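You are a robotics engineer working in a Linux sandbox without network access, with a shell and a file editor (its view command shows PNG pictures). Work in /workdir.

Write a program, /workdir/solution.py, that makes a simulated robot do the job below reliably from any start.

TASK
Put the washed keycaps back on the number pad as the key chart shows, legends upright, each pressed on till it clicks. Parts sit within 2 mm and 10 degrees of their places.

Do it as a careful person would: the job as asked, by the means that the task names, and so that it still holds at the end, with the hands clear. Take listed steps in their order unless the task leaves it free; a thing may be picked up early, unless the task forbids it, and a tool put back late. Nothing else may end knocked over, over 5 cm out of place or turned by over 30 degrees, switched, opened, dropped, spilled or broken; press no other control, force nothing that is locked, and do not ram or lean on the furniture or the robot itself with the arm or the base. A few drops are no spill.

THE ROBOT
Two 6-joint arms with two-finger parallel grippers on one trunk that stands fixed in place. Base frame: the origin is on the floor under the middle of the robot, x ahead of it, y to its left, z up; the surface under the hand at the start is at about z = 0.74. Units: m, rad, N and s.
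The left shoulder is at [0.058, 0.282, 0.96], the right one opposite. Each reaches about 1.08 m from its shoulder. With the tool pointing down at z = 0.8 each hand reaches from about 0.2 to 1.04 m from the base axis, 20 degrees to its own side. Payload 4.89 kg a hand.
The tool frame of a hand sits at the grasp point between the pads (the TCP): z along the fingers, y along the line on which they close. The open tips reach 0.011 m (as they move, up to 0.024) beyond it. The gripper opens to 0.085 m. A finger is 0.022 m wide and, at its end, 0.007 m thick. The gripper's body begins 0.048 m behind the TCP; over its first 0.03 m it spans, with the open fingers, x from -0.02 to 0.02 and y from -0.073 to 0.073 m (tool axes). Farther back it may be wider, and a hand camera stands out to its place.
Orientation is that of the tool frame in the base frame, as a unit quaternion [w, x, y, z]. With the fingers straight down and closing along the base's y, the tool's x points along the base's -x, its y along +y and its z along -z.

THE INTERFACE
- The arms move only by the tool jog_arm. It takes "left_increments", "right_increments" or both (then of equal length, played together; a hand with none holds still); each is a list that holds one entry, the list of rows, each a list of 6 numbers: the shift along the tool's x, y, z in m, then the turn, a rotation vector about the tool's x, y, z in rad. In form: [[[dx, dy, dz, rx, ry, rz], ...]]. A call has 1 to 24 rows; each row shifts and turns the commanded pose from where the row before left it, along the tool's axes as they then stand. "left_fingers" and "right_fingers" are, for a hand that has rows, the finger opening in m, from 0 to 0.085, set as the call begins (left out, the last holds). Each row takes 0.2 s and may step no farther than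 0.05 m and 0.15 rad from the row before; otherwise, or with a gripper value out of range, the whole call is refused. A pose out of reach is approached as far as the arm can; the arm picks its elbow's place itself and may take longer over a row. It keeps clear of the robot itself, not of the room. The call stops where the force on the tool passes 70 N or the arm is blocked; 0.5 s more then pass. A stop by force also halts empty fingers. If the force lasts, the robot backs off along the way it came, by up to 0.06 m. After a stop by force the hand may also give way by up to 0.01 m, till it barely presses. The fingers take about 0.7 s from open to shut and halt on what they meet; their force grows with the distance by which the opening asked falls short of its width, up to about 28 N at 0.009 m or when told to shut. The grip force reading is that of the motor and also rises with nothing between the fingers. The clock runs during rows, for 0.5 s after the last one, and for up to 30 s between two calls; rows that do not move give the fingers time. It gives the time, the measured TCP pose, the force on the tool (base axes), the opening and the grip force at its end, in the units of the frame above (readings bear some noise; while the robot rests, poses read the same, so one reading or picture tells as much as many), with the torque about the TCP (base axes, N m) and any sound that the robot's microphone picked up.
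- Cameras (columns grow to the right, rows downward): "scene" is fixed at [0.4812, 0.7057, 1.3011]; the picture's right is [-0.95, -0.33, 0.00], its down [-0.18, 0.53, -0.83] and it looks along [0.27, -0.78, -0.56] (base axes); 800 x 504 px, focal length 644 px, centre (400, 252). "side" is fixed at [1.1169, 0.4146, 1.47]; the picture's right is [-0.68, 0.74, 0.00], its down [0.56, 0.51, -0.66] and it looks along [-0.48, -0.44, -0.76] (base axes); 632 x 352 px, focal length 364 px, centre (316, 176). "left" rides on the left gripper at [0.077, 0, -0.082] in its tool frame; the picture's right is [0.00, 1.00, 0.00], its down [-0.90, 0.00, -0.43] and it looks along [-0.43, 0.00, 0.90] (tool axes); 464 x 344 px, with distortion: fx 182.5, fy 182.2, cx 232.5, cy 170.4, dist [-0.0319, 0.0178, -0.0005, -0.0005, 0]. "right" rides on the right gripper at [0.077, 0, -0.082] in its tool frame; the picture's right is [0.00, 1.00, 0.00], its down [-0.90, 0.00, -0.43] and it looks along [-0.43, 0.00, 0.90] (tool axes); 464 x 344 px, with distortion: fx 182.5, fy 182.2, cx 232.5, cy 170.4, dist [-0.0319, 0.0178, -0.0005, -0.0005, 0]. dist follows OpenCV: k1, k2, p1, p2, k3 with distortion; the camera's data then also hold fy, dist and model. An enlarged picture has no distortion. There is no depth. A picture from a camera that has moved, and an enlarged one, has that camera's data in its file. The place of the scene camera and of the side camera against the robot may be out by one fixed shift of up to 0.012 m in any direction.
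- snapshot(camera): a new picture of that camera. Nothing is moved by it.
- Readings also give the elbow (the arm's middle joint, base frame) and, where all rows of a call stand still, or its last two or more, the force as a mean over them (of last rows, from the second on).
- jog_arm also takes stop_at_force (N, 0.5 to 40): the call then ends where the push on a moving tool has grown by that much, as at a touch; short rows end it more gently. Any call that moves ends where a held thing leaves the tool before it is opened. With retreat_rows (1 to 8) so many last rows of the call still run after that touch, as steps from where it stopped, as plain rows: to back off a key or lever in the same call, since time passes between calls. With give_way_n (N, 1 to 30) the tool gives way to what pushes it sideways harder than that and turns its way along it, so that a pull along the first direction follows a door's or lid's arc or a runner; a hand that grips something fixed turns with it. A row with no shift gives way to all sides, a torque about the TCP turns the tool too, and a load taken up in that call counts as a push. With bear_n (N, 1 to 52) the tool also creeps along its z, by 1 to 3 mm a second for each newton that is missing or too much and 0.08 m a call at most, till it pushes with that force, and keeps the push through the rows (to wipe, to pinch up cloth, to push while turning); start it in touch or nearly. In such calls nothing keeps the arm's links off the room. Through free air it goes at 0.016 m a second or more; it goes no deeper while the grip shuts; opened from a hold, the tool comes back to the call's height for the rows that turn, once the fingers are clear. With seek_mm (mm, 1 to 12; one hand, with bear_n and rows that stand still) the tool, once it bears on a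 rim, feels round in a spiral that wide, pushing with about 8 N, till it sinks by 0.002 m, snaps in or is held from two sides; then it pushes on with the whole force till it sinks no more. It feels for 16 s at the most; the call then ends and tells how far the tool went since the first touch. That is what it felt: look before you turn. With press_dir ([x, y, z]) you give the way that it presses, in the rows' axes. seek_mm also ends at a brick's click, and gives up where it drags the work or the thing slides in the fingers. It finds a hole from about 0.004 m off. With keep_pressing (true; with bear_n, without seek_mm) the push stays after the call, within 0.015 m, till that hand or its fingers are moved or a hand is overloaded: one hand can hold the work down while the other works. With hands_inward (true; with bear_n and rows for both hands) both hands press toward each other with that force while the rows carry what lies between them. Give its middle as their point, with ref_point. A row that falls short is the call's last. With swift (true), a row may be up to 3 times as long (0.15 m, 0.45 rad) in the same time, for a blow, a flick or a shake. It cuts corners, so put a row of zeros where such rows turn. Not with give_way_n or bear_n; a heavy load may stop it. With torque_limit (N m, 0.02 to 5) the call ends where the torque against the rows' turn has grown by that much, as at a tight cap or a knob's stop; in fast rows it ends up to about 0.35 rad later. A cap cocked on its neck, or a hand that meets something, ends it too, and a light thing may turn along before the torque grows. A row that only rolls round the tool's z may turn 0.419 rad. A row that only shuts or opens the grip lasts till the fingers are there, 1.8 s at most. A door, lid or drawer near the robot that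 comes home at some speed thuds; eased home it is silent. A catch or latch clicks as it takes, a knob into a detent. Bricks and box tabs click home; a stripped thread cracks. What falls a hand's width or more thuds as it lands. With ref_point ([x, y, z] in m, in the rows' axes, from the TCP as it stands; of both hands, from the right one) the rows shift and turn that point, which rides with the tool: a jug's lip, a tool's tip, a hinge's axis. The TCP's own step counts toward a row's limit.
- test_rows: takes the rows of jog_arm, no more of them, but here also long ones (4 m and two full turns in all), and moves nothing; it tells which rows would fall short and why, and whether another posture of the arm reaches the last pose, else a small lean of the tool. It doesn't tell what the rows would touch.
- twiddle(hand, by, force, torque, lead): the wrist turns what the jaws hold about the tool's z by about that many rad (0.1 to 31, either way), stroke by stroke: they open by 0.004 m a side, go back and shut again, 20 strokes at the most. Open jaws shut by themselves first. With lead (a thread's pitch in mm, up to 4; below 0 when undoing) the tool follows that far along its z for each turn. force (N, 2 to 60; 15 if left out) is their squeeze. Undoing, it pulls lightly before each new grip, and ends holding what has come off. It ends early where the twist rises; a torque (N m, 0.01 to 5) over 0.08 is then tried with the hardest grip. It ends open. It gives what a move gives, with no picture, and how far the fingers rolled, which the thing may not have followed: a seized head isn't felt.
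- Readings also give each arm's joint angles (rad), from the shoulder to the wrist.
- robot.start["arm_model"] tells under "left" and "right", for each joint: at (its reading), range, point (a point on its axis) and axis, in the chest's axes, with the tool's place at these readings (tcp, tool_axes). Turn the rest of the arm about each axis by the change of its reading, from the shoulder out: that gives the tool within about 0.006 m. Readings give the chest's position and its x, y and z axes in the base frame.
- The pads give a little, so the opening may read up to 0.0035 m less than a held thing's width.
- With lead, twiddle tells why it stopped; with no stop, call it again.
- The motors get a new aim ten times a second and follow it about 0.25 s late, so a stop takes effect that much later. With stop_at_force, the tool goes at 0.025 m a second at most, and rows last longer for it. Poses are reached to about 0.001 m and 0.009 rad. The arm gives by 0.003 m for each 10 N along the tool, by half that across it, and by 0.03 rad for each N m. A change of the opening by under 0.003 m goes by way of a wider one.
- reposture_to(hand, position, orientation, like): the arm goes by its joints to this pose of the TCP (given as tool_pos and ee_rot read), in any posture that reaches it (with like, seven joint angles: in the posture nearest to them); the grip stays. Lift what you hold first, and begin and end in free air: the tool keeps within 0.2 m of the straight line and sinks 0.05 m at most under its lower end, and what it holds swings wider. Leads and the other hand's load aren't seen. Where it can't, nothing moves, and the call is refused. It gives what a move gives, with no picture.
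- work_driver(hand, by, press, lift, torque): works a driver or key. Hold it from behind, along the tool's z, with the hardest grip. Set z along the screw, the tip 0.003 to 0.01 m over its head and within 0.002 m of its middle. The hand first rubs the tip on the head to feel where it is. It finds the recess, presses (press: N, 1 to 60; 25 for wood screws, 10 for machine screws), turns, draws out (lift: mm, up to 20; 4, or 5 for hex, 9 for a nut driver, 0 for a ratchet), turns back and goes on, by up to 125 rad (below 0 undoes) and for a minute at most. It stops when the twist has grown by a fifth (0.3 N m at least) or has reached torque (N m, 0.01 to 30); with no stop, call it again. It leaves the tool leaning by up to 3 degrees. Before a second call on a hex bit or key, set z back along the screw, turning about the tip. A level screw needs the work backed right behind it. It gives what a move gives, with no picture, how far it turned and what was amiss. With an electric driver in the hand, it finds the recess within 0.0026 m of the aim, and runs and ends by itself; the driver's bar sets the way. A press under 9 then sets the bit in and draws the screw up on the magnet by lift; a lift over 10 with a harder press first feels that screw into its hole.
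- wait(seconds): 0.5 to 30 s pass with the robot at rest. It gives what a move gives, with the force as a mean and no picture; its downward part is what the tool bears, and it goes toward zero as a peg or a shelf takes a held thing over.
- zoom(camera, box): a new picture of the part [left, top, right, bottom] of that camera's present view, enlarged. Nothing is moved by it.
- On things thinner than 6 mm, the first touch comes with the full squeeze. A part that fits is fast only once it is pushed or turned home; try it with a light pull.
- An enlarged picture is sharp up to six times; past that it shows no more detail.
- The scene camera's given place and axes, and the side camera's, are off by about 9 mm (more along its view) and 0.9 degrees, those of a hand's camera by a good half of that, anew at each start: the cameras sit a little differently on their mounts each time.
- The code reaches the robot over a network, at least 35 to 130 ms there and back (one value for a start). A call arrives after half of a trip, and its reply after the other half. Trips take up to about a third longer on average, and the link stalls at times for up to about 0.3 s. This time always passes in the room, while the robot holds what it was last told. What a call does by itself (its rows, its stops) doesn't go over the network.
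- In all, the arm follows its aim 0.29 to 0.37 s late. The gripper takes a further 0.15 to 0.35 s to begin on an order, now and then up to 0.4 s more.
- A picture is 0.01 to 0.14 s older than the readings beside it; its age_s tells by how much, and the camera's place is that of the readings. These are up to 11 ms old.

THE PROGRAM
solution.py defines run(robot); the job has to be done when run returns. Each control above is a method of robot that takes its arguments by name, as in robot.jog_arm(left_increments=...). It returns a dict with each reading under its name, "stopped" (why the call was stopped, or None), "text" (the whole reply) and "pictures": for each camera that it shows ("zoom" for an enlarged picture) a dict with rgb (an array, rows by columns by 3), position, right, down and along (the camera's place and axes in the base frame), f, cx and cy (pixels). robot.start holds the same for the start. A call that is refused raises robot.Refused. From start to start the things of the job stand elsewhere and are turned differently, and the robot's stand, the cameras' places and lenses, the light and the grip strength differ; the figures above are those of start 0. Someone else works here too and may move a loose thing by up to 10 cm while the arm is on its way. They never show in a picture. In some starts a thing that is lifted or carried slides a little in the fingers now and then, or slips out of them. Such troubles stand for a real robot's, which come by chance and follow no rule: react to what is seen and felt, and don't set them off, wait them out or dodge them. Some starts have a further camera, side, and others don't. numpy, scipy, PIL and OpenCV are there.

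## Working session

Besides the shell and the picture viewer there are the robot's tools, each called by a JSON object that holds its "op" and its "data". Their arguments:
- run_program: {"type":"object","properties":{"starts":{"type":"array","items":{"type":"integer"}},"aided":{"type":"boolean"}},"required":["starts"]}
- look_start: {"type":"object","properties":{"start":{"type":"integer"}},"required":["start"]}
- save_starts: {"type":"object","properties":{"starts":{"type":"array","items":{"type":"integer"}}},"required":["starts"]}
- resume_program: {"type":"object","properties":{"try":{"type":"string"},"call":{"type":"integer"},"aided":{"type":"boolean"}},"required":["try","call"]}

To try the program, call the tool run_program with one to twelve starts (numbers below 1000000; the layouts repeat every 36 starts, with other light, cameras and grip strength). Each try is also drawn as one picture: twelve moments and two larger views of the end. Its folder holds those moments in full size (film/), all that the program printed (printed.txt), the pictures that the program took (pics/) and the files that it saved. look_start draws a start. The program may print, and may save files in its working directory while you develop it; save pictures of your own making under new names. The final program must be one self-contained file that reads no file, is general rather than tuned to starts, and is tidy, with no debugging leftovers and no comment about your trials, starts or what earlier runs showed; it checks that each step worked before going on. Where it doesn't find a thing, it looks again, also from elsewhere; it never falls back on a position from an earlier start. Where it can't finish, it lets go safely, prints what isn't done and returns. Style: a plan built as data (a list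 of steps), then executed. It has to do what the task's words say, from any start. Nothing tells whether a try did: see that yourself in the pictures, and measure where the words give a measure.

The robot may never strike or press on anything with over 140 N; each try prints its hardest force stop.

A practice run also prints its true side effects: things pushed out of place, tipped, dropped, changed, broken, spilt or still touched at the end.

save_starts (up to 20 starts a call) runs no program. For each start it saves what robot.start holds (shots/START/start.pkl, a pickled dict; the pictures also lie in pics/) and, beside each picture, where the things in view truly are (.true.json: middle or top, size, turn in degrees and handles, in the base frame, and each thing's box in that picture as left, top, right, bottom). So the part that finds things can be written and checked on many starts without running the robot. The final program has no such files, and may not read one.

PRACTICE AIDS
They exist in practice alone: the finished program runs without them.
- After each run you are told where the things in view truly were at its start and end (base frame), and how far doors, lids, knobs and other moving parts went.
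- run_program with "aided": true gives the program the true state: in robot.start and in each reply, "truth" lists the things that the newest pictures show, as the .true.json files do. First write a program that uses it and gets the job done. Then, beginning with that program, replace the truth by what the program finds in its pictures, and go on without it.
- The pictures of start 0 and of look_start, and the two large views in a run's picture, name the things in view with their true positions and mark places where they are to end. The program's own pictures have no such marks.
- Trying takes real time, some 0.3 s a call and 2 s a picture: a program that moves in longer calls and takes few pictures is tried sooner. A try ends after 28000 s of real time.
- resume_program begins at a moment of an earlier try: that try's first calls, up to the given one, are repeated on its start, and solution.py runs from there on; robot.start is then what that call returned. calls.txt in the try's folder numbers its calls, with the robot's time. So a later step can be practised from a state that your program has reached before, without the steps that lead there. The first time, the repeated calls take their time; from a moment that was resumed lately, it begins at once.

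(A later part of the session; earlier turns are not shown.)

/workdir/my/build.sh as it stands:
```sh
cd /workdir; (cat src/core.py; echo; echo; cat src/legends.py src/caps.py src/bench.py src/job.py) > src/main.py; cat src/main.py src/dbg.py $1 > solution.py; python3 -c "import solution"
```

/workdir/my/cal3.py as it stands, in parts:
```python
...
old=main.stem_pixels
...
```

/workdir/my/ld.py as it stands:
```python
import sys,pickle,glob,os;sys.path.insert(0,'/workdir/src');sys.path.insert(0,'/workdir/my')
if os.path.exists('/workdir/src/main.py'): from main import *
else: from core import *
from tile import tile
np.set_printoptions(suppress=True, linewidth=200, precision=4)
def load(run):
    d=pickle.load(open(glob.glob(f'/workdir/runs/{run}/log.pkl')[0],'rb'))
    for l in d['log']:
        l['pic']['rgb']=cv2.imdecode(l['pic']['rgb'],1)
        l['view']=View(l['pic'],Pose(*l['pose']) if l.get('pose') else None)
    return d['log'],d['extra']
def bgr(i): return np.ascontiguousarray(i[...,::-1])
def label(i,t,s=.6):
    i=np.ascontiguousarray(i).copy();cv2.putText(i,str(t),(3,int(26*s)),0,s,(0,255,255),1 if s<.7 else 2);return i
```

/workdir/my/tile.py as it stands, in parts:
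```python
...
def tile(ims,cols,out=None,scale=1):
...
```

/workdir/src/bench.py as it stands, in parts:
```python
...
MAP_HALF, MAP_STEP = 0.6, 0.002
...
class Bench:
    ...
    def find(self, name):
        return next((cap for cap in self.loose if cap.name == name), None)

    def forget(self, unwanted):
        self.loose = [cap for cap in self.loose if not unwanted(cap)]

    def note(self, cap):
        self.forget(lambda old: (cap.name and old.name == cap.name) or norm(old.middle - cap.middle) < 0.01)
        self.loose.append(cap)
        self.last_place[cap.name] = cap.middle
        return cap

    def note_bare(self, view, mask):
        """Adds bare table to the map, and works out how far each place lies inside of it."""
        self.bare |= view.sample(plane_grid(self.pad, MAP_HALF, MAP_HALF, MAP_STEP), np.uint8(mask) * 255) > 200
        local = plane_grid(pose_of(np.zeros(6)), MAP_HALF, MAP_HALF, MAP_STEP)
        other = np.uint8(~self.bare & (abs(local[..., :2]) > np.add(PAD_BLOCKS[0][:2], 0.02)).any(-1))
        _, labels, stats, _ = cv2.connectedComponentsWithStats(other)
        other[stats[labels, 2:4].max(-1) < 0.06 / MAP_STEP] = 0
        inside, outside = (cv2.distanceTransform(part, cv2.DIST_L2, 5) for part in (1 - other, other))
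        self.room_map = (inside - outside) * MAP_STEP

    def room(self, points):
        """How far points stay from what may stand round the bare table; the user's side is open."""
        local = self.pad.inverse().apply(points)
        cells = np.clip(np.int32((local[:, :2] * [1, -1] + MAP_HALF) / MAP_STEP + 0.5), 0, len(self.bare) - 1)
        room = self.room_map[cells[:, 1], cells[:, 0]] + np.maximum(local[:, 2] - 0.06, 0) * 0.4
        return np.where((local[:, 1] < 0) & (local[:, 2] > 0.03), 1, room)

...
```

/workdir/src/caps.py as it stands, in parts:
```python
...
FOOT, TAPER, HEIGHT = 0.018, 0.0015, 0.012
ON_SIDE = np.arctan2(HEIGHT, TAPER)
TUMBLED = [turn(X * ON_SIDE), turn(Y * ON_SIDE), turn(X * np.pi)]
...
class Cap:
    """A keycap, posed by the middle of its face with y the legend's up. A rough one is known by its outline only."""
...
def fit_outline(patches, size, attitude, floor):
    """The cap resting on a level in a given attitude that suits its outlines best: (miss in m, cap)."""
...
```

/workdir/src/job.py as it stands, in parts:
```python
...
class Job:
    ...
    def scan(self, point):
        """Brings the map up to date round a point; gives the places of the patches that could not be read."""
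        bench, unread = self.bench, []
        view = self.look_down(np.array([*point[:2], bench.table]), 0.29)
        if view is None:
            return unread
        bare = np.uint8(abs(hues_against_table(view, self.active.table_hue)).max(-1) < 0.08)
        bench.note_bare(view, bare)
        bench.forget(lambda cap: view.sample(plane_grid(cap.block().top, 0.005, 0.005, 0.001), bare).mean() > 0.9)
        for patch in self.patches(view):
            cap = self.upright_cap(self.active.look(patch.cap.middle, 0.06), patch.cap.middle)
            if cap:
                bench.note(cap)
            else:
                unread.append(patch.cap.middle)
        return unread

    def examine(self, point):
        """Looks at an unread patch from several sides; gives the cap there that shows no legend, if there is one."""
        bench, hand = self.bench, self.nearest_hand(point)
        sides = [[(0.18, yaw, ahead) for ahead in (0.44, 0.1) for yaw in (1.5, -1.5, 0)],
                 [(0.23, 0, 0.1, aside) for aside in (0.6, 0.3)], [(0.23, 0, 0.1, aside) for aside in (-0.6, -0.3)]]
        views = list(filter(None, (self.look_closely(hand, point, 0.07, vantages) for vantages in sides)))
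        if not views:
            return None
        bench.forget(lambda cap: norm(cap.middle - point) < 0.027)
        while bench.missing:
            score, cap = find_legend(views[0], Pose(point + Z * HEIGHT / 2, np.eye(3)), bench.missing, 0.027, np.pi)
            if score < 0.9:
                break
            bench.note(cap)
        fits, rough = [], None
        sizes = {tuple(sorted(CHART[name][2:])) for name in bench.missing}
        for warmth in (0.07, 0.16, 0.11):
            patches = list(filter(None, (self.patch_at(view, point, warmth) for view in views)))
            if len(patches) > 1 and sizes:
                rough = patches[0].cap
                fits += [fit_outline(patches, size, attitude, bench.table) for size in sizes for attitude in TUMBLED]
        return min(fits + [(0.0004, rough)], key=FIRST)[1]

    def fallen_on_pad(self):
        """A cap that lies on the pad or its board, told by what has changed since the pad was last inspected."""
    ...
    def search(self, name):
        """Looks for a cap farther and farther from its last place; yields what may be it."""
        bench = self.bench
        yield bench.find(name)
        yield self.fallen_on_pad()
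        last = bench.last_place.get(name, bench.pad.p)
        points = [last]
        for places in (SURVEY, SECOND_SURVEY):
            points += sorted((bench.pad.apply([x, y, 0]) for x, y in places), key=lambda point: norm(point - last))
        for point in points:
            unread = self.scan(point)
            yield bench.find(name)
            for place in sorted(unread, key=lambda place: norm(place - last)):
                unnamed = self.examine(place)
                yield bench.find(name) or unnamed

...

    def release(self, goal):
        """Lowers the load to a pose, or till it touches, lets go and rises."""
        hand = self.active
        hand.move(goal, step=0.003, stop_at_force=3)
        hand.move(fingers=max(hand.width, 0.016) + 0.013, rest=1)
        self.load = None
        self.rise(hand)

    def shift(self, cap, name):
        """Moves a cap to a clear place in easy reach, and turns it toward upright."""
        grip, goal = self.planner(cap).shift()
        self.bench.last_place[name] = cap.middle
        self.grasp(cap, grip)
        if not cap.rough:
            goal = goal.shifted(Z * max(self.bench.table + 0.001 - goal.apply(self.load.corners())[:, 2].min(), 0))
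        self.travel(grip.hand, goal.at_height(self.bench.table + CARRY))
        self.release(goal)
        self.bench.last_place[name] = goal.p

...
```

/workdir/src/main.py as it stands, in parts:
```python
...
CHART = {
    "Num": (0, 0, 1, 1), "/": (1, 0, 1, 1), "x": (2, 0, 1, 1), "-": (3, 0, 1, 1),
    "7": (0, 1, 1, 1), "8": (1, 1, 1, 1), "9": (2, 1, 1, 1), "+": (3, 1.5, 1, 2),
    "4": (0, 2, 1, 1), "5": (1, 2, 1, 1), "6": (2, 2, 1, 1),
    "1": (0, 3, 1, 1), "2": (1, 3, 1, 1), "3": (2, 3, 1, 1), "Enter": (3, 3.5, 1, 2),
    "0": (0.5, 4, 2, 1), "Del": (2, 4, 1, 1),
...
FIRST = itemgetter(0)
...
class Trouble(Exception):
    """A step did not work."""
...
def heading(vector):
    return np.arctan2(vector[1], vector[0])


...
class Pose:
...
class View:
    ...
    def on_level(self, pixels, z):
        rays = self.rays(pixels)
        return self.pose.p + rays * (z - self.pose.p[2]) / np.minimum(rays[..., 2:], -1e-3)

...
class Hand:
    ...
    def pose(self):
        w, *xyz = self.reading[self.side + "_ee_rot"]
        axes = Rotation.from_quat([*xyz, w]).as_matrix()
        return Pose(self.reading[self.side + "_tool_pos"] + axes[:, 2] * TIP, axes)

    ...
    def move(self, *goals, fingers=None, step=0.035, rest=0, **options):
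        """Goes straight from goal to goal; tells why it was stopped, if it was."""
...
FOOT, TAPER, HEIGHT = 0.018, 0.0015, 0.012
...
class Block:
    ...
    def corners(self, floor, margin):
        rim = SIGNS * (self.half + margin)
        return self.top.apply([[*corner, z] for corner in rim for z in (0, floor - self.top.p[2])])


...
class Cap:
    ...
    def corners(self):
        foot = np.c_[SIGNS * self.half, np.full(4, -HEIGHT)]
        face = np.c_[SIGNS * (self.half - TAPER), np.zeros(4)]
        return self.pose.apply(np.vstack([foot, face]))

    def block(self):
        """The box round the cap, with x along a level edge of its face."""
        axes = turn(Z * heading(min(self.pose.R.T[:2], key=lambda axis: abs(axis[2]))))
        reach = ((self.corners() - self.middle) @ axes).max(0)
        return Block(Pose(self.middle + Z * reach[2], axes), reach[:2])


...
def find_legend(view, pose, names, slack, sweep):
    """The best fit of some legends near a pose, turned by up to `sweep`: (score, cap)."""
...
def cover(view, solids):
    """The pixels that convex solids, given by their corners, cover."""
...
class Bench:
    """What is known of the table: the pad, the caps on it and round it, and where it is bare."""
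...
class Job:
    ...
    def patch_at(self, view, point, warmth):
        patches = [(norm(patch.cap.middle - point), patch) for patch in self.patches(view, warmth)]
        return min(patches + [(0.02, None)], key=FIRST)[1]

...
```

View /workdir/runs/014_start1/film.png

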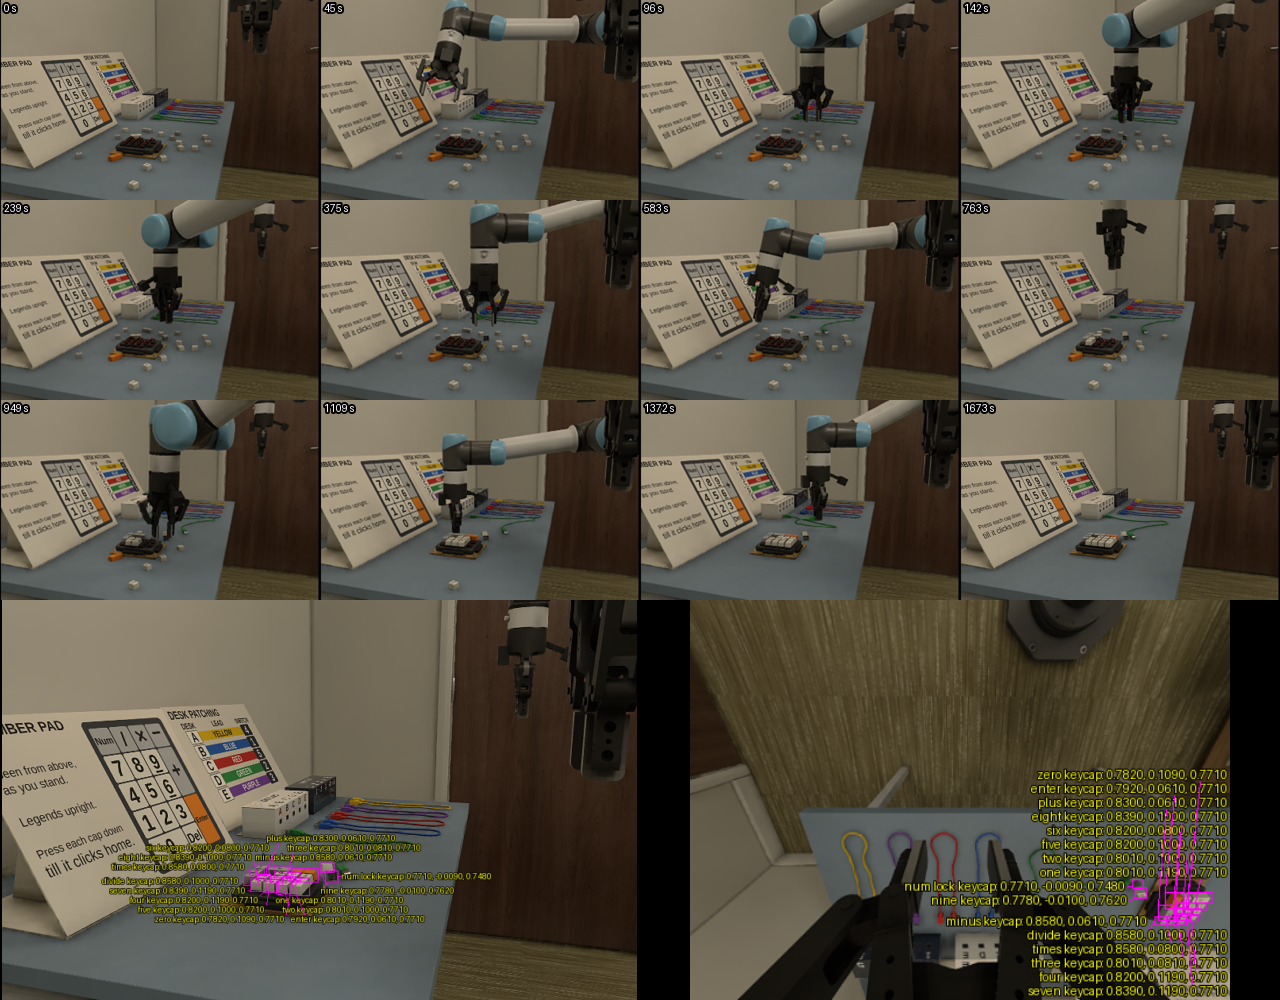

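```bash
cd /workdir && sed -i 's/ON_SIDE = np.arctan2(HEIGHT, TAPER)/ON_SIDE = np.arctan2(HEIGHT, -TAPER)/' src/caps.py && sh my/build.sh && cat > my/t1.py <<'E'
from ld import *
L,extra=load('014_start1')
ex=[l for l in L if 'examine' in l['stack']]
print(len(ex))
class J(Job):
    def __init__(s,l):
        s.bench=Bench(); st=l['state']; s.bench.pad=Pose(*st['pad']); s.bench.seated=st['seated']
        s.bench.loose=[Cap(a,Pose(p,R),n,r) for a,p,R,n,r in st['loose']]
        s.active=type('H',(),dict(table_hue=st['hue']))
ims=[]
for i in range(0,36,3):
    g=ex[i:i+3]; j=J(g[0]); t=g[0]['truth']['Num']; 
    point=g[0]['view'].on_level(g[0]['view'].size/2,0.746)
    for w in (0.07,0.11,0.16):
        ps=list(filter(None,(j.patch_at(l['view'],point,w) for l in g)))
        if len(ps)>1:
            fits=[fit_outline(ps,size,a,0.74) for size in ((1,1),(1,2)) for a in TUMBLED]
            m,c=min(fits,key=FIRST)
            print(g[0]['n'],w,len(ps),[round(f[0]*1e3,2) for f in fits],(t['centre']-c.middle)*1e3,t['yaw'],np.degrees(heading(c.pose.R[:,2])).round())
    if i in (0,3,9,27):
        for l in g:
            im=bgr(l['view'].rgb).copy()
            p=j.patch_at(l['view'],point,0.11)
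            if p is not None: im[p.pixels[:,1],p.pixels[:,0]]=(0,0,255)
            ims.append(label(im,l['n']))
cv2.imwrite('my/o.png',tile(ims,3))
E
cd my && python3 t1.py; ls /workdir/my/my 2>/dev/null
```

```text
87
89 0.07 3 [np.float64(0.26), np.float64(0.26), np.float64(1.38), np.float64(4.56), np.float64(6.85), np.float64(7.14)] [-0.1031 -0.2678 -0.1863] -61.0 -151.0
89 0.11 3 [np.float64(0.41), np.float64(0.41), np.float64(1.57), np.float64(4.75), np.float64(6.52), np.float64(7.35)] [-0.1852 -0.2223 -0.1863] -61.0 -152.0
89 0.16 3 [np.float64(1.48), np.float64(1.48), np.float64(2.61), np.float64(6.04), np.float64(7.58), np.float64(9.46)] [-0.1835  0.3268 -0.1863] -61.0 -150.0
107 0.07 3 [np.float64(0.31), np.float64(0.31), np.float64(1.43), np.float64(4.65), np.float64(6.17), np.float64(7.16)] [ 0.0153  0.3155 -0.1863] -30.0 -120.0
107 0.11 3 [np.float64(0.44), np.float64(0.44), np.float64(1.57), np.float64(4.9), np.float64(6.28), np.float64(7.37)] [ 0.035   0.3915 -0.1863] -30.0 -120.0
107 0.16 3 [np.float64(2.46), np.float64(2.46), np.float64(3.49), np.float64(7.0), np.float64(8.3), np.float64(10.8)] [ 0.0276  0.2558 -0.1863] -30.0 -119.0
125 0.07 3 [np.float64(0.31), np.float64(0.31), np.float64(1.42), np.float64(4.7), np.float64(6.09), np.float64(8.62)] [ 0.5214 -0.3207 -0.1863] -30.0 -120.0
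125 0.11 3 [np.float64(0.44), np.float64(0.44), np.float64(1.57), np.float64(4.93), np.float64(6.29), np.float64(8.86)] [ 0.4478 -0.322  -0.1863] -30.0 -120.0
125 0.16 3 [np.float64(1.48), np.float64(1.48), np.float64(2.48), np.float64(5.99), np.float64(7.41), np.float64(9.88)] [ 0.8733  0.1516 -0.1863] -30.0 -120.0
143 0.07 3 [np.float64(0.29), np.float64(0.29), np.float64(1.67), np.float64(4.6), np.float64(6.38), np.float64(7.45)] [-0.4512  0.4419 -0.1863] -126.0 144.0
143 0.11 3 [np.float64(0.43), np.float64(0.43), np.float64(1.8), np.float64(4.76), np.float64(6.95), np.float64(7.58)] [-0.5232  0.4389 -0.1863] -126.0 144.0
143 0.16 3 [np.float64(2.33), np.float64(2.33), np.float64(3.62), np.float64(6.91), np.float64(9.65), np.float64(9.27)] [-0.7531  0.8423 -0.1863] -126.0 147.0
161 0.07 3 [np.float64(0.25), np.float64(0.25), np.float64(1.41), np.float64(4.6), np.float64(6.07), np.float64(7.62)] [-0.2641  0.5024 -0.1863] -30.0 -120.0
161 0.11 3 [np.float64(0.41), np.float64(0.41), np.float64(1.58), np.float64(4.82), np.float64(6.27), np.float64(7.83)] [-0.3869  0.487  -0.1863] -30.0 -120.0
161 0.16 3 [np.float64(1.51), np.float64(1.51), np.float64(2.57), np.float64(5.93), np.float64(7.54), np.float64(10.1)] [-0.0676  1.1625 -0.1863] -30.0 -119.0
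179 0.07 3 [np.float64(0.25), np.float64(0.25), np.float64(1.52), np.float64(4.61), np.float64(6.09), np.float64(8.7)] [ 0.0288  0.5658 -0.1863] -30.0 -120.0
179 0.11 3 [np.float64(0.4), np.float64(0.4), np.float64(1.64), np.float64(4.83), np.float64(6.28), np.float64(8.87)] [-0.0539  0.5406 -0.1863] -30.0 -120.0
179 0.16 3 [np.float64(1.51), np.float64(1.51), np.float64(2.52), np.float64(5.94), np.float64(7.34), np.float64(9.94)] [ 0.4139  1.1114 -0.1863] -30.0 -122.0
200 0.07 3 [np.float64(0.32), np.float64(0.32), np.float64(1.58), np.float64(4.67), np.float64(6.17), np.float64(7.58)] [ 0.2337  0.0194 -0.1863] 33.0 -57.0
200 0.11 3 [np.float64(0.46), np.float64(0.46), np.float64(1.68), np.float64(4.88), np.float64(6.38), np.float64(7.74)] [ 0.275   0.0042 -0.1863] 33.0 -56.0
200 0.16 3 [np.float64(1.73), np.float64(1.73), np.float64(2.93), np.float64(6.34), np.float64(8.68), np.float64(9.13)] [ 0.6894  0.1612 -0.1863] 33.0 -56.0
209 0.07 3 [np.float64(0.29), np.float64(0.29), np.float64(1.61), np.float64(4.7), np.float64(6.22), np.float64(7.96)] [ 0.0763 -0.0467 -0.1863] 33.0 -57.0
209 0.11 3 [np.float64(0.44), np.float64(0.44), np.float64(1.77), np.float64(4.89), np.float64(6.4), np.float64(7.67)] [ 0.024  -0.0843 -0.1863] 33.0 -58.0
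209 0.16 3 [np.float64(1.69), np.float64(1.69), np.float64(2.94), np.float64(6.41), np.float64(9.03), np.float64(9.92)] [-0.0756 -0.126  -0.1863] 33.0 -59.0
219 0.07 3 [np.float64(0.35), np.float64(0.35), np.float64(1.54), np.float64(4.74), np.float64(6.13), np.float64(8.65)] [ 0.1088 -0.1677 -0.1863] 33.0 -56.0
219 0.11 3 [np.float64(0.48), np.float64(0.48), np.float64(1.6), np.float64(4.93), np.float64(6.32), np.float64(9.04)] [ 0.1215 -0.2368 -0.1863] 33.0 -56.0
219 0.16 3 [np.float64(1.69), np.float64(1.69), np.float64(2.71), np.float64(6.15), np.float64(8.61), np.float64(10.18)] [-0.2123  0.7963 -0.1863] 33.0 -56.0
233 0.07 3 [np.float64(3.73), np.float64(3.73), np.float64(4.93), np.float64(7.32), np.float64(9.58), np.float64(11.17)] [-129.0111  237.7659   -0.1863] 33.0 -103.0
233 0.11 3 [np.float64(3.92), np.float64(3.92), np.float64(5.0), np.float64(7.5), np.float64(9.76), np.float64(11.05)] [-129.1786  237.8522   -0.1863] 33.0 -104.0
233 0.16 3 [np.float64(4.28), np.float64(4.27), np.float64(5.31), np.float64(7.59), np.float64(10.66), np.float64(11.61)] [-121.9343  237.2437   -0.1863] 33.0 -91.0
255 0.07 3 [np.float64(3.99), np.float64(3.99), np.float64(4.9), np.float64(8.29), np.float64(10.72), np.float64(10.58)] [52.3718 87.6197 -0.1863] 33.0 -40.0
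255 0.11 3 [np.float64(4.3), np.float64(4.3), np.float64(5.11), np.float64(8.98), np.float64(11.97), np.float64(11.1)] [56.7533 87.6912 -0.1863] 33.0 56.0
255 0.16 3 [np.float64(4.46), np.float64(4.46), np.float64(5.62), np.float64(8.85), np.float64(10.35), np.float64(11.15)] [52.937  87.1784 -0.1863] 33.0 156.0
277 0.07 3 [np.float64(4.0), np.float64(4.0), np.float64(5.53), np.float64(8.43), np.float64(11.93), np.float64(12.24)] [54.5447 84.6132 -0.1863] 33.0 -45.0
277 0.11 3 [np.float64(4.68), np.float64(4.68), np.float64(5.49), np.float64(8.72), np.float64(11.9), np.float64(11.82)] [53.7508 90.1319 -0.1863] 33.0 131.0
277 0.16 3 [np.float64(4.61), np.float64(4.62), np.float64(5.8), np.float64(8.84), np.float64(11.65), np.float64(12.89)] [59.4395 85.2815 -0.1863] 33.0 -118.0
```

```bash
cd /workdir/my && sed -i "s#my/o.png#/workdir/my/o.png#" t1.py && python3 t1.py >/dev/null; cat tile.py
```

```text
import sys,cv2,numpy as np
def tile(ims,cols,out=None,scale=1):
    h=max(i.shape[0] for i in ims);w=max(i.shape[1] for i in ims)
    rows=(len(ims)+cols-1)//cols
    S=np.zeros((rows*h,cols*w,3),np.uint8)
    for k,i in enumerate(ims):
        if i.ndim==2:i=np.dstack([i]*3)
        S[k//cols*h:k//cols*h+i.shape[0],k%cols*w:k%cols*w+i.shape[1]]=i
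    if scale!=1:S=cv2.resize(S,None,fx=scale,fy=scale,interpolation=cv2.INTER_AREA if scale<1 else cv2.INTER_CUBIC)
    if out:cv2.imwrite(out,S)
    return S
if __name__=='__main__':
    tile([cv2.imread(f) for f in sys.argv[4:]],int(sys.argv[2]),sys.argv[1],float(sys.argv[3]))
```

View /workdir/my/o.png

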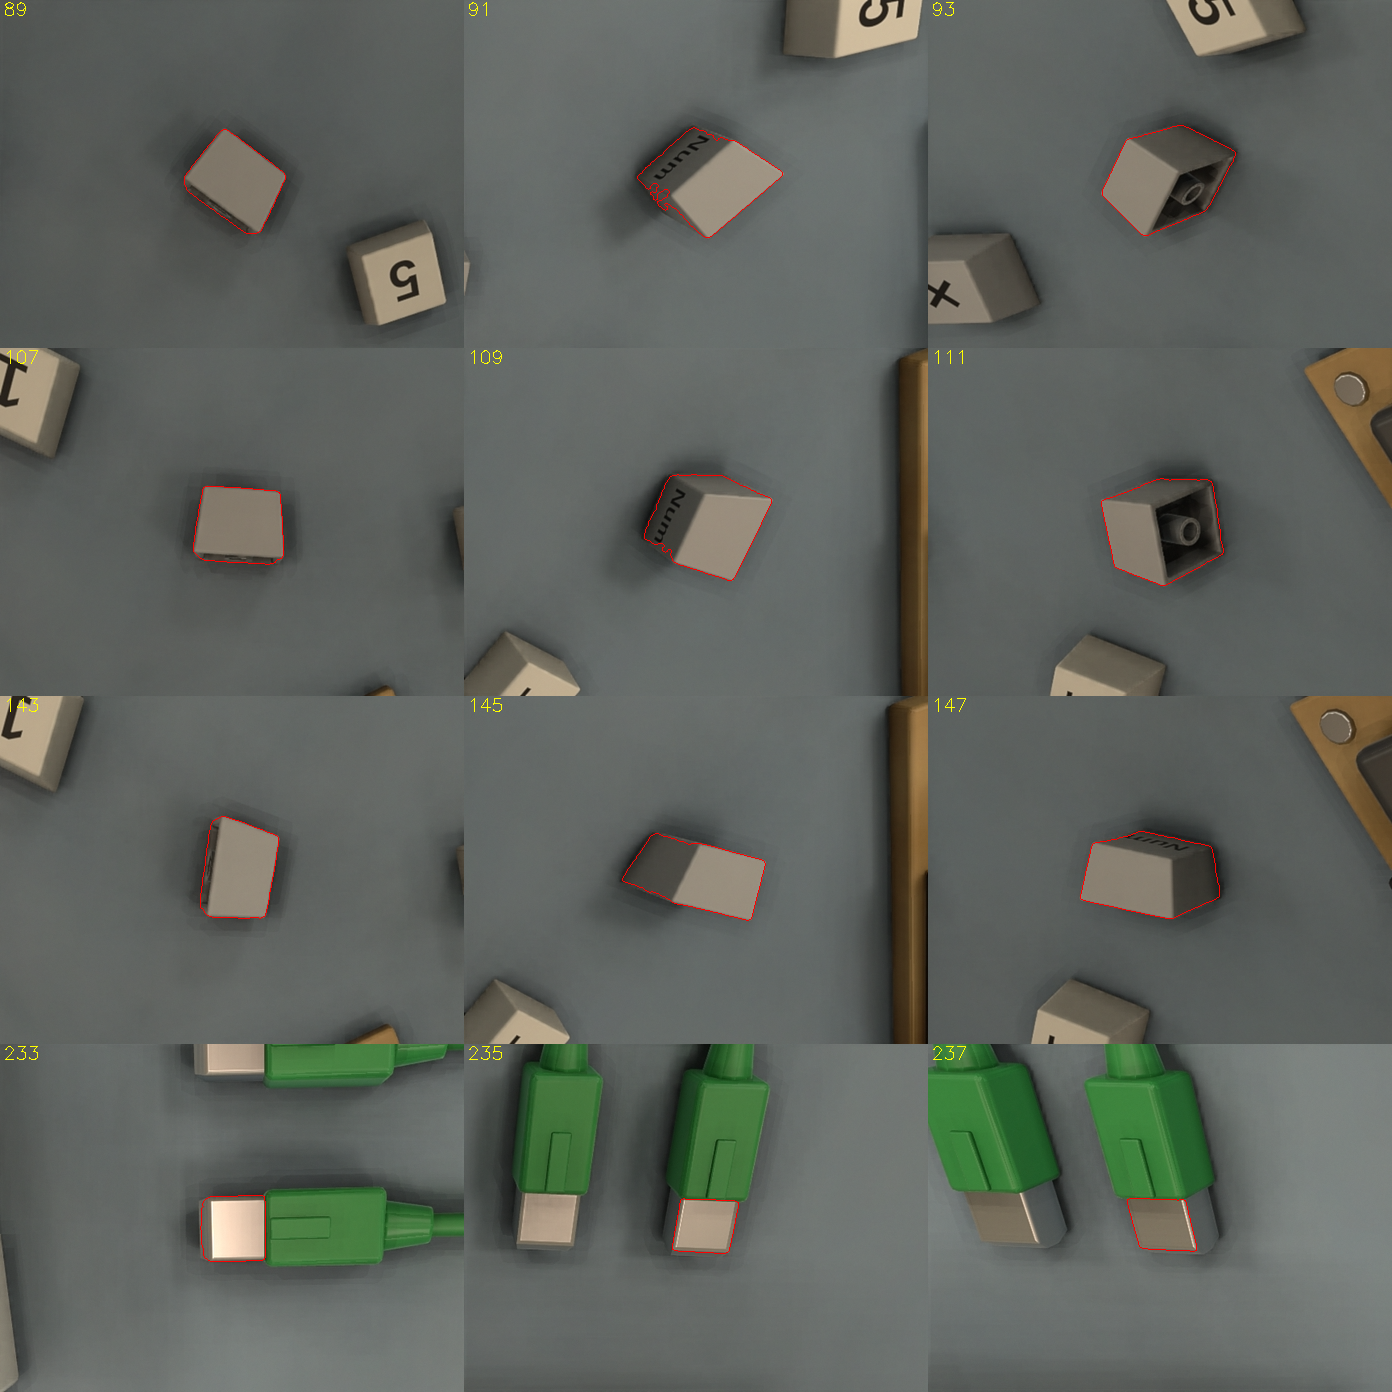

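```bash
cd /workdir && cat > my/ed.py <<'E'
def sub(path, old, new):
    s=open('/workdir/src/'+path).read()
    assert s.count(old)==1, (path, s.count(old), old[:80])
    open('/workdir/src/'+path,'w').write(s.replace(old,new))
E
cd my && python3 - <<'E'
from ed import sub
sub('bench.py','''        other[stats[labels, 2:4].max(-1) < 0.06 / MAP_STEP] = 0''','''        other[stats[labels, 2:4].max(-1) < 0.01 / MAP_STEP] = 0''')
sub('job.py','''        bench.note_bare(view, bare)
        bench.forget(''','''        bench.forget(''')
sub('job.py','''            if cap:
                bench.note(cap)
            else:
                unread.append(patch.cap.middle)
        return unread
''','''            if not bench.note(cap or patch.cap).name:
                unread.append(patch.cap.middle)
        named = [cap.block().corners(bench.table, 0.005) for cap in bench.loose if cap.name]
        bench.note_bare(view, bare | cover(view, named))
        return unread
''')
sub('job.py','''        if not views:
            return None
        bench.forget(''','''        if len(views) < 2:
            return None
        bench.forget(''')
sub('job.py','''            if score < 0.9:
                break
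''','''            if score < 0.9 or max(find_legend(view, cap.pose, [cap.name], 0.001, 0)[0] for view in views[1:]) < 0.85:
                break
''')
sub('job.py','''        fits, rough = [], None
        sizes = {tuple(sorted(CHART[name][2:])) for name in bench.missing}
        for warmth in (0.07, 0.16, 0.11):
            patches = list(filter(None, (self.patch_at(view, point, warmth) for view in views)))
            if len(patches) > 1 and sizes:
                rough = patches[0].cap
                fits += [fit_outline(patches, size, attitude, bench.table) for size in sizes for attitude in TUMBLED]
        return min(fits + [(0.0004, rough)], key=FIRST)[1]
''','''        fits = []
        sizes = {tuple(sorted(CHART[name][2:])) for name in bench.missing}
        for warmth in (0.08, 0.05, 0.14):
            patches = list(filter(None, (self.patch_at(view, point, warmth) for view in views)))
            if len(patches) > 1:
                fits += [fit_outline(patches, size, attitude, bench.table) for size in sizes for attitude in TUMBLED]
                fits.append((0.0008, patches[0].cap))
        if not fits:
            return None
        cap = bench.note(min(fits, key=FIRST)[1])
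        was_always_there = bench.room([cap.middle])[0] < 0
        return None if cap.rough and was_always_there else cap
''')
sub('job.py','''        yield self.fallen_on_pad()
        last =''','''        last =''')
sub('job.py','''            yield bench.find(name)
            for place''','''            yield bench.find(name)
            if point is last:
                yield self.fallen_on_pad()
            for place''')
sub('job.py','''        hand.move(goal, step=0.003, stop_at_force=3)
        hand.move(fingers''','''        if hand.move(goal, step=0.003, stop_at_force=3) and hand.pose.p[2] > goal.p[2] + leeway:
            self.bench.note(Cap((2, 2), Pose(goal.p + Z * HEIGHT, np.eye(3)), rough=True))
            raise Trouble("something is in the way on the table")
        hand.move(fingers''')
sub('job.py','''    def release(self, goal):
        """Lowers the load to a pose, or till it touches, lets go and rises."""''','''    def release(self, goal, leeway=np.inf):
        """Lowers the load to a pose, or till it touches within some leeway of it, lets go and rises."""''')
sub('job.py','''        self.release(goal)
''','''        self.release(goal, np.inf if cap.rough else 0.006)
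''')
E
cd .. && sh my/build.sh
```

```text
(no output)
```

{"op": "run_program", "data": {"starts": [0,1,2,5,6,7,8,9,10,11,12,13], "aided": true}}

```text
start 0: the program ran to its end; ended at 617 s after 347 calls; force stops 0; side effects: none; picture: runs/015_start0/film.png
truly, at the start (base frame, m): num lock keycap middle [0.717, -0.088, 0.746], turned 136.0 degrees; divide keycap middle [0.686, 0.257, 0.746], turned -179.0 degrees; times keycap middle [0.869, -0.073, 0.746], turned -175.0 degrees; minus keycap middle [0.767, 0.261, 0.746], turned -158.0 degrees; one keycap middle [0.729, 0.314, 0.746], turned 148.0 degrees; two keycap middle [0.769, 0.313, 0.746], turned -112.0 degrees; three keycap middle [0.799, -0.022, 0.746], turned 136.0 degrees; four keycap middle [0.683, -0.015, 0.746], turned 127.0 degrees; five keycap middle [0.879, -0.172, 0.746], turned 39.0 degrees; six keycap middle [0.687, 0.044, 0.746], turned 92.0 degrees; seven keycap middle [0.94, 0.039, 0.746], turned 52.0 degrees; eight keycap middle [0.722, 0.096, 0.746], turned -39.0 degrees; nine keycap middle [0.651, -0.059, 0.746], turned -58.0 degrees; plus keycap middle [0.632, 0.289, 0.746], turned 49.0 degrees; enter keycap middle [0.708, 0.149, 0.746], turned 118.0 degrees; zero keycap middle [0.766, 0.196, 0.746], turned 56.0 degrees
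truly, at the end (base frame, m): num lock keycap middle [0.859, 0.118, 0.771], turned -90.0 degrees; divide keycap middle [0.859, 0.099, 0.771], turned -91.0 degrees; times keycap middle [0.858, 0.08, 0.771], turned -90.0 degrees; minus keycap middle [0.858, 0.061, 0.771], turned -90.0 degrees; one keycap middle [0.801, 0.119, 0.771], turned -88.0 degrees; two keycap middle [0.801, 0.099, 0.771], turned -93.0 degrees; three keycap middle [0.801, 0.08, 0.771], turned -89.0 degrees; four keycap middle [0.82, 0.119, 0.771], turned -90.0 degrees; five keycap middle [0.82, 0.099, 0.771], turned -92.0 degrees; six keycap middle [0.82, 0.08, 0.771], turned -91.0 degrees; seven keycap middle [0.839, 0.118, 0.771], turned -90.0 degrees; eight keycap middle [0.839, 0.099, 0.771], turned -90.0 degrees; nine keycap middle [0.839, 0.08, 0.771], turned -90.0 degrees; plus keycap middle [0.83, 0.061, 0.771], turned -90.0 degrees; enter keycap middle [0.792, 0.061, 0.771], turned -92.0 degrees; zero keycap middle [0.782, 0.109, 0.771], turned -90.0 degrees
 cost 0.0 tilt -0.00 w 0.0160 held [-0.2  0.  -4.3] 8 at [0.722 0.096 0.746] lean 0 | true-est [-0.1  0.3  0.2] yaw 1 tilt 1
   175 find_legend grasp/confirm 9 1.00 shift [ 0.1 -1.2 -0. ] yaw 1 w 0.0300 true-est [-1.3 -0.   0.2] yaw 0 tilt 0
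   177 grasp left cost 0.0 tilt 0.00 w 0.0156 held [ 0.1 -0.  -4.4] 9 at [ 0.651 -0.059  0.746] lean 0 | true-est [-0.2  0.5  0.2] yaw 1 tilt 1
   191 right_way_up 2 views, turned 0, [(90, 0.55), (0, -0.03), (180, 0.01), (-90, -0.57)]
   195 grasp left cost 0.0 tilt 0.00 w 0.0155 held [ 0.4  0.  -3.9] + at [0.632 0.289 0.746] lean 0 | true-est [ 0.1 -0.3  0.2] yaw -0 tilt 1
   210 grasp left cost 0.0 tilt 0.00 w 0.0156 held [ 0.3  0.  -4.5] 4 at [ 0.682 -0.016  0.746] lean 0 | true-est [-0.  -0.   0.2] yaw -0 tilt 0
   226 grasp right cost 0.2 tilt 0.06 w 0.0154 held [ 0.2 -0.  -3.5] 5 at [ 0.879 -0.172  0.746] lean 0 | true-est [-0.3  0.7  0.2] yaw 0 tilt 1
   240 find_legend grasp/confirm 6 0.99 shift [ 1.4 -0.5  0. ] yaw 0 w 0.0299 true-est [-1.6 -0.2  0.2] yaw -1 tilt 0
   242 grasp left cost 0.1 tilt 0.00 w 0.0156 held [-0.9  0.  -4.1] 6 at [0.687 0.044 0.746] lean 0 | true-est [-0.2  0.5  0.2] yaw 0 tilt 1
   258 grasp left cost 0.1 tilt -0.01 w 0.0155 held [ 0.9 -0.  -4.7] 1 at [0.729 0.313 0.746] lean 0 | true-est [ 0.2 -0.4  0.2] yaw -0 tilt 0
   272 grasp left cost 0.0 tilt -0.00 w 0.0159 held [-0.   0.  -4.4] 2 at [0.769 0.313 0.746] lean 0 | true-est [-0.1  0.2  0.2] yaw 0 tilt 1
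   278 find_legend put_on_stem/sits_on_stem 2 0.99 shift [-0.9 -1.   0. ] yaw -3 w 0.0222 true-est [ 0.  -0.5  1.2] yaw -3 tilt 0
   284 find_legend grasp/confirm 3 0.99 shift [ 1.  -0.9  0. ] yaw -1 w 0.0300 true-est [-1.5  0.1  0.2] yaw -0 tilt 0
   286 grasp left cost 0.0 tilt -0.00 w 0.0155 held [-0.1 -0.  -5.4] 3 at [ 0.799 -0.022  0.746] lean 0 | true-est [-0.2  0.   0.2] yaw 0 tilt 0
   292 find_legend put_on_stem/sits_on_stem 3 0.99 shift [-1.1 -0.6  0. ] yaw 1 w 0.0216 true-est [0.  0.6 1.2] yaw 1 tilt 0
   300 grasp left cost 0.0 tilt -0.00 w 0.0154 held [-0.2  0.  -5. ] Enter at [0.708 0.149 0.746] lean 0 | true-est [-0.   0.3  0.2] yaw 1 tilt 0
   316 right_way_up 2 views, turned -0, [(90, -0.0), (0, -0.12), (180, 0.13), (-90, -0.02)]
   320 grasp left cost 0.0 tilt -0.00 w 0.0343 held [-0.2  0.  -5. ] 0 at [0.766 0.196 0.746] lean 0 | true-est [-0.3  0.2  0.2] yaw -1 tilt 0
   335 grasp left cost 0.1 tilt -0.00 w 0.0157 held [ 0.2  0.  -5. ] Del at [0.912 0.151 0.746] lean 0
All keycaps are clicked on.
real 770 cpu 24

start 1: the program crashed; ended at 338 s after 203 calls; force stops 0; side effects: none; picture: runs/015_start1/film.png
truly, at the start (base frame, m): num lock keycap middle [0.752, -0.023, 0.746], turned -153.0 degrees; divide keycap middle [0.924, 0.017, 0.746], turned -56.0 degrees; times keycap middle [0.746, -0.074, 0.746], turned 158.0 degrees; minus keycap middle [0.956, 0.189, 0.746], turned -144.0 degrees; one keycap middle [0.797, -0.051, 0.746], turned -50.0 degrees; two keycap middle [0.756, 0.205, 0.746], turned 161.0 degrees; three keycap middle [0.706, 0.058, 0.746], turned 136.0 degrees; four keycap middle [0.654, -0.06, 0.746], turned 48.0 degrees; five keycap middle [0.721, 0.017, 0.746], turned -9.0 degrees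; six keycap middle [0.734, 0.144, 0.746], turned 128.0 degrees; seven keycap middle [0.667, 0.047, 0.746], turned 91.0 degrees; eight keycap middle [0.637, -0.008, 0.746], turned 115.0 degrees; nine keycap middle [0.931, -0.058, 0.746], turned 53.0 degrees; plus keycap middle [0.856, -0.077, 0.746], turned -105.0 degrees; enter keycap middle [0.856, 0.172, 0.746], turned 152.0 degrees; zero keycap middle [0.868, -0.002, 0.746], turned -150.0 degrees
truly, at the end (base frame, m): num lock keycap middle [0.858, 0.119, 0.771], turned -90.0 degrees; divide keycap middle [0.858, 0.099, 0.771], turned -90.0 degrees; times keycap middle [0.858, 0.08, 0.771], turned -90.0 degrees; minus keycap middle [0.858, 0.061, 0.771], turned -90.0 degrees; one keycap middle [0.797, -0.051, 0.746], turned -50.0 degrees; two keycap middle [0.756, 0.205, 0.746], turned 161.0 degrees; three keycap middle [0.706, 0.058, 0.746], turned 136.0 degrees; four keycap middle [0.654, -0.06, 0.746], turned 48.0 degrees; five keycap middle [0.721, 0.017, 0.746], turned -9.0 degrees; six keycap middle [0.734, 0.144, 0.746], turned 128.0 degrees; seven keycap middle [0.839, 0.119, 0.771], turned -90.0 degrees; eight keycap middle [0.839, 0.099, 0.771], turned -89.0 degrees; nine keycap middle [0.774, -0.007, 0.746], turned 30.0 degrees; plus keycap middle [0.856, -0.077, 0.746], turned -105.0 degrees; enter keycap middle [0.856, 0.172, 0.746], turned 152.0 degrees; zero keycap middle [0.868, -0.002, 0.746], turned -150.0 degrees
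0, -0.0)]
   96 grasp left cost 0.6 tilt -0.24 w 0.0156 held [-1.   0.  -2.7] / at [0.924 0.017 0.746] lean 0 | true-est [ 0.3 -0.  -0.2] yaw -0 tilt 0
   111 right_way_up 2 views, turned 0, [(-90, -0.49), (0, -0.01), (90, 0.53), (180, 0.05)]
take x did not work: the fingers did not get the cap
   120 find_legend recover/sits_on_stem x 0.20 shift [ 2.8 -3.9  0. ] yaw -9 w 0.0402 true-est [-169.1 -179.5  -25.2] yaw -108 tilt 0
   126 scan unread [[0.899, -0.248, 0.746], [0.898, -0.28, 0.746]]
   130 right_way_up 2 views, turned 0, [(-90, -0.49), (0, -0.0), (90, 0.55), (180, 0.06)]
   135 grasp left cost 0.1 tilt -0.00 w 0.0159 held [-0.2 -0.  -5.9] x at [ 0.689 -0.098  0.746] lean 0 | true-est [-0.   0.4 -0.2] yaw -1 tilt 0
   149 right_way_up 2 views, turned -0, [(180, 0.09), (-90, -1.59), (90, 1.6), (0, -0.11)]
   153 grasp left cost 0.3 tilt -0.12 w 0.0151 held [-0.6 -0.  -2.6] - at [0.956 0.188 0.746] lean 0 | true-est [ 0.4  0.7 -0.2] yaw -0 tilt 1
   155 find_legend run/put_on_stem - 0.72 shift [ 0.  -0.2 -0. ] yaw -0 w 0.0151 true-est [ 0.4 -0.3  0.1] yaw -1 tilt 1
   167 grasp left cost 0.0 tilt 0.01 w 0.0156 held [ 0.6  0.  -5.1] 7 at [0.667 0.047 0.746] lean 0 | true-est [-0.  -0.1 -0.2] yaw -1 tilt 0
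   183 grasp left cost 0.0 tilt -0.00 w 0.0152 held [ 0.2  0.  -4. ] 8 at [ 0.637 -0.009  0.746] lean 0 | true-est [ 0.3 -0.4 -0.2] yaw 1 tilt 0
   199 grasp right cost 1.6 tilt -0.13 w 0.0162 held [-4.9 -0.  -6.3] 9 at [ 0.931 -0.058  0.746] lean 0 | true-est [ 0.4  0.3 -0.2] yaw 0 tilt 1
real 427 cpu 14
Traceback (most recent call last):
  File "solution.py", line 1297, in run
    try: _run(SPY)
         ~~~~^^^^^
  File "solution.py", line 1256, in run
    getattr(job, action)(*arguments)
    ~~~~~~~~~~~~~~~~~~~~^^^^^^^^^^^^
  File "solution.py", line 1335, in make_ready
    return _ready(job, name)
  File "solution.py", line 1158, in make_ready
    self.shift(cap, name)
    ~~~~~~~~~~^^^^^^^^^^^
  File "solution.py", line 1074, in shift
    self.release(goal, np.inf if cap.rough else 0.006)
    ~~~~~~~~~~~~^^^^^^^^^^^^^^^^^^^^^^^^^^^^^^^^^^^^^^
  File "solution.py", line 1310, in new
    r = old(*a, **k); text = after(r, *a)
                             ~~~~~^^^^^^^
TypeError: <lambda>() takes 3 positional arguments but 4 were given

start 2: the program ran to its end; ended at 593 s after 347 calls; force stops 0; side effects: none; picture: runs/015_start2/film.png
truly, at the start (base frame, m): num lock keycap middle [0.712, 0.004, 0.746], turned 43.0 degrees; divide keycap middle [0.843, 0.212, 0.746], turned 158.0 degrees; times keycap middle [0.913, 0.016, 0.746], turned 16.0 degrees; minus keycap middle [0.66, -0.036, 0.746], turned -80.0 degrees; one keycap middle [0.669, 0.147, 0.746], turned 42.0 degrees; two keycap middle [0.868, -0.13, 0.746], turned 31.0 degrees; three keycap middle [0.855, 0.271, 0.746], turned -108.0 degrees; four keycap middle [0.715, -0.206, 0.746], turned 171.0 degrees; five keycap middle [0.669, 0.23, 0.746], turned 68.0 degrees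; six keycap middle [0.905, 0.176, 0.746], turned 17.0 degrees; seven keycap middle [0.87, -0.063, 0.746], turned -98.0 degrees; eight keycap middle [0.779, -0.094, 0.746], turned 157.0 degrees; nine keycap middle [0.935, -0.055, 0.746], turned -177.0 degrees; plus keycap middle [0.748, 0.119, 0.746], turned 91.0 degrees; enter keycap middle [0.776, 0.202, 0.746], turned -17.0 degrees; zero keycap middle [0.676, -0.111, 0.746], turned 135.0 degrees
truly, at the end (base frame, m): num lock keycap middle [0.858, 0.068, 0.771], turned -91.0 degrees; divide keycap middle [0.858, 0.049, 0.771], turned -92.0 degrees; times keycap middle [0.858, 0.03, 0.771], turned -90.0 degrees; minus keycap middle [0.858, 0.011, 0.771], turned -89.0 degrees; one keycap middle [0.801, 0.069, 0.771], turned -90.0 degrees; two keycap middle [0.801, 0.049, 0.771], turned -90.0 degrees; three keycap middle [0.801, 0.03, 0.771], turned -90.0 degrees; four keycap middle [0.82, 0.069, 0.771], turned -89.0 degrees; five keycap middle [0.82, 0.049, 0.771], turned -89.0 degrees; six keycap middle [0.82, 0.03, 0.771], turned -91.0 degrees; seven keycap middle [0.839, 0.069, 0.771], turned -88.0 degrees; eight keycap middle [0.839, 0.049, 0.771], turned -90.0 degrees; nine keycap middle [0.839, 0.03, 0.771], turned -89.0 degrees; plus keycap middle [0.83, 0.011, 0.771], turned -90.0 degrees; enter keycap middle [0.792, 0.011, 0.771], turned -90.0 degrees; zero keycap middle [0.782, 0.059, 0.771], turned -90.0 degrees
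2  0.  -2.6] x at [0.914 0.016 0.746] lean 0 | true-est [ 0.2 -0.1  0.3] yaw 0 tilt 0
   130 right_way_up 2 views, turned 0, [(90, 1.59), (180, 0.09), (-90, -1.57), (0, -0.1)]
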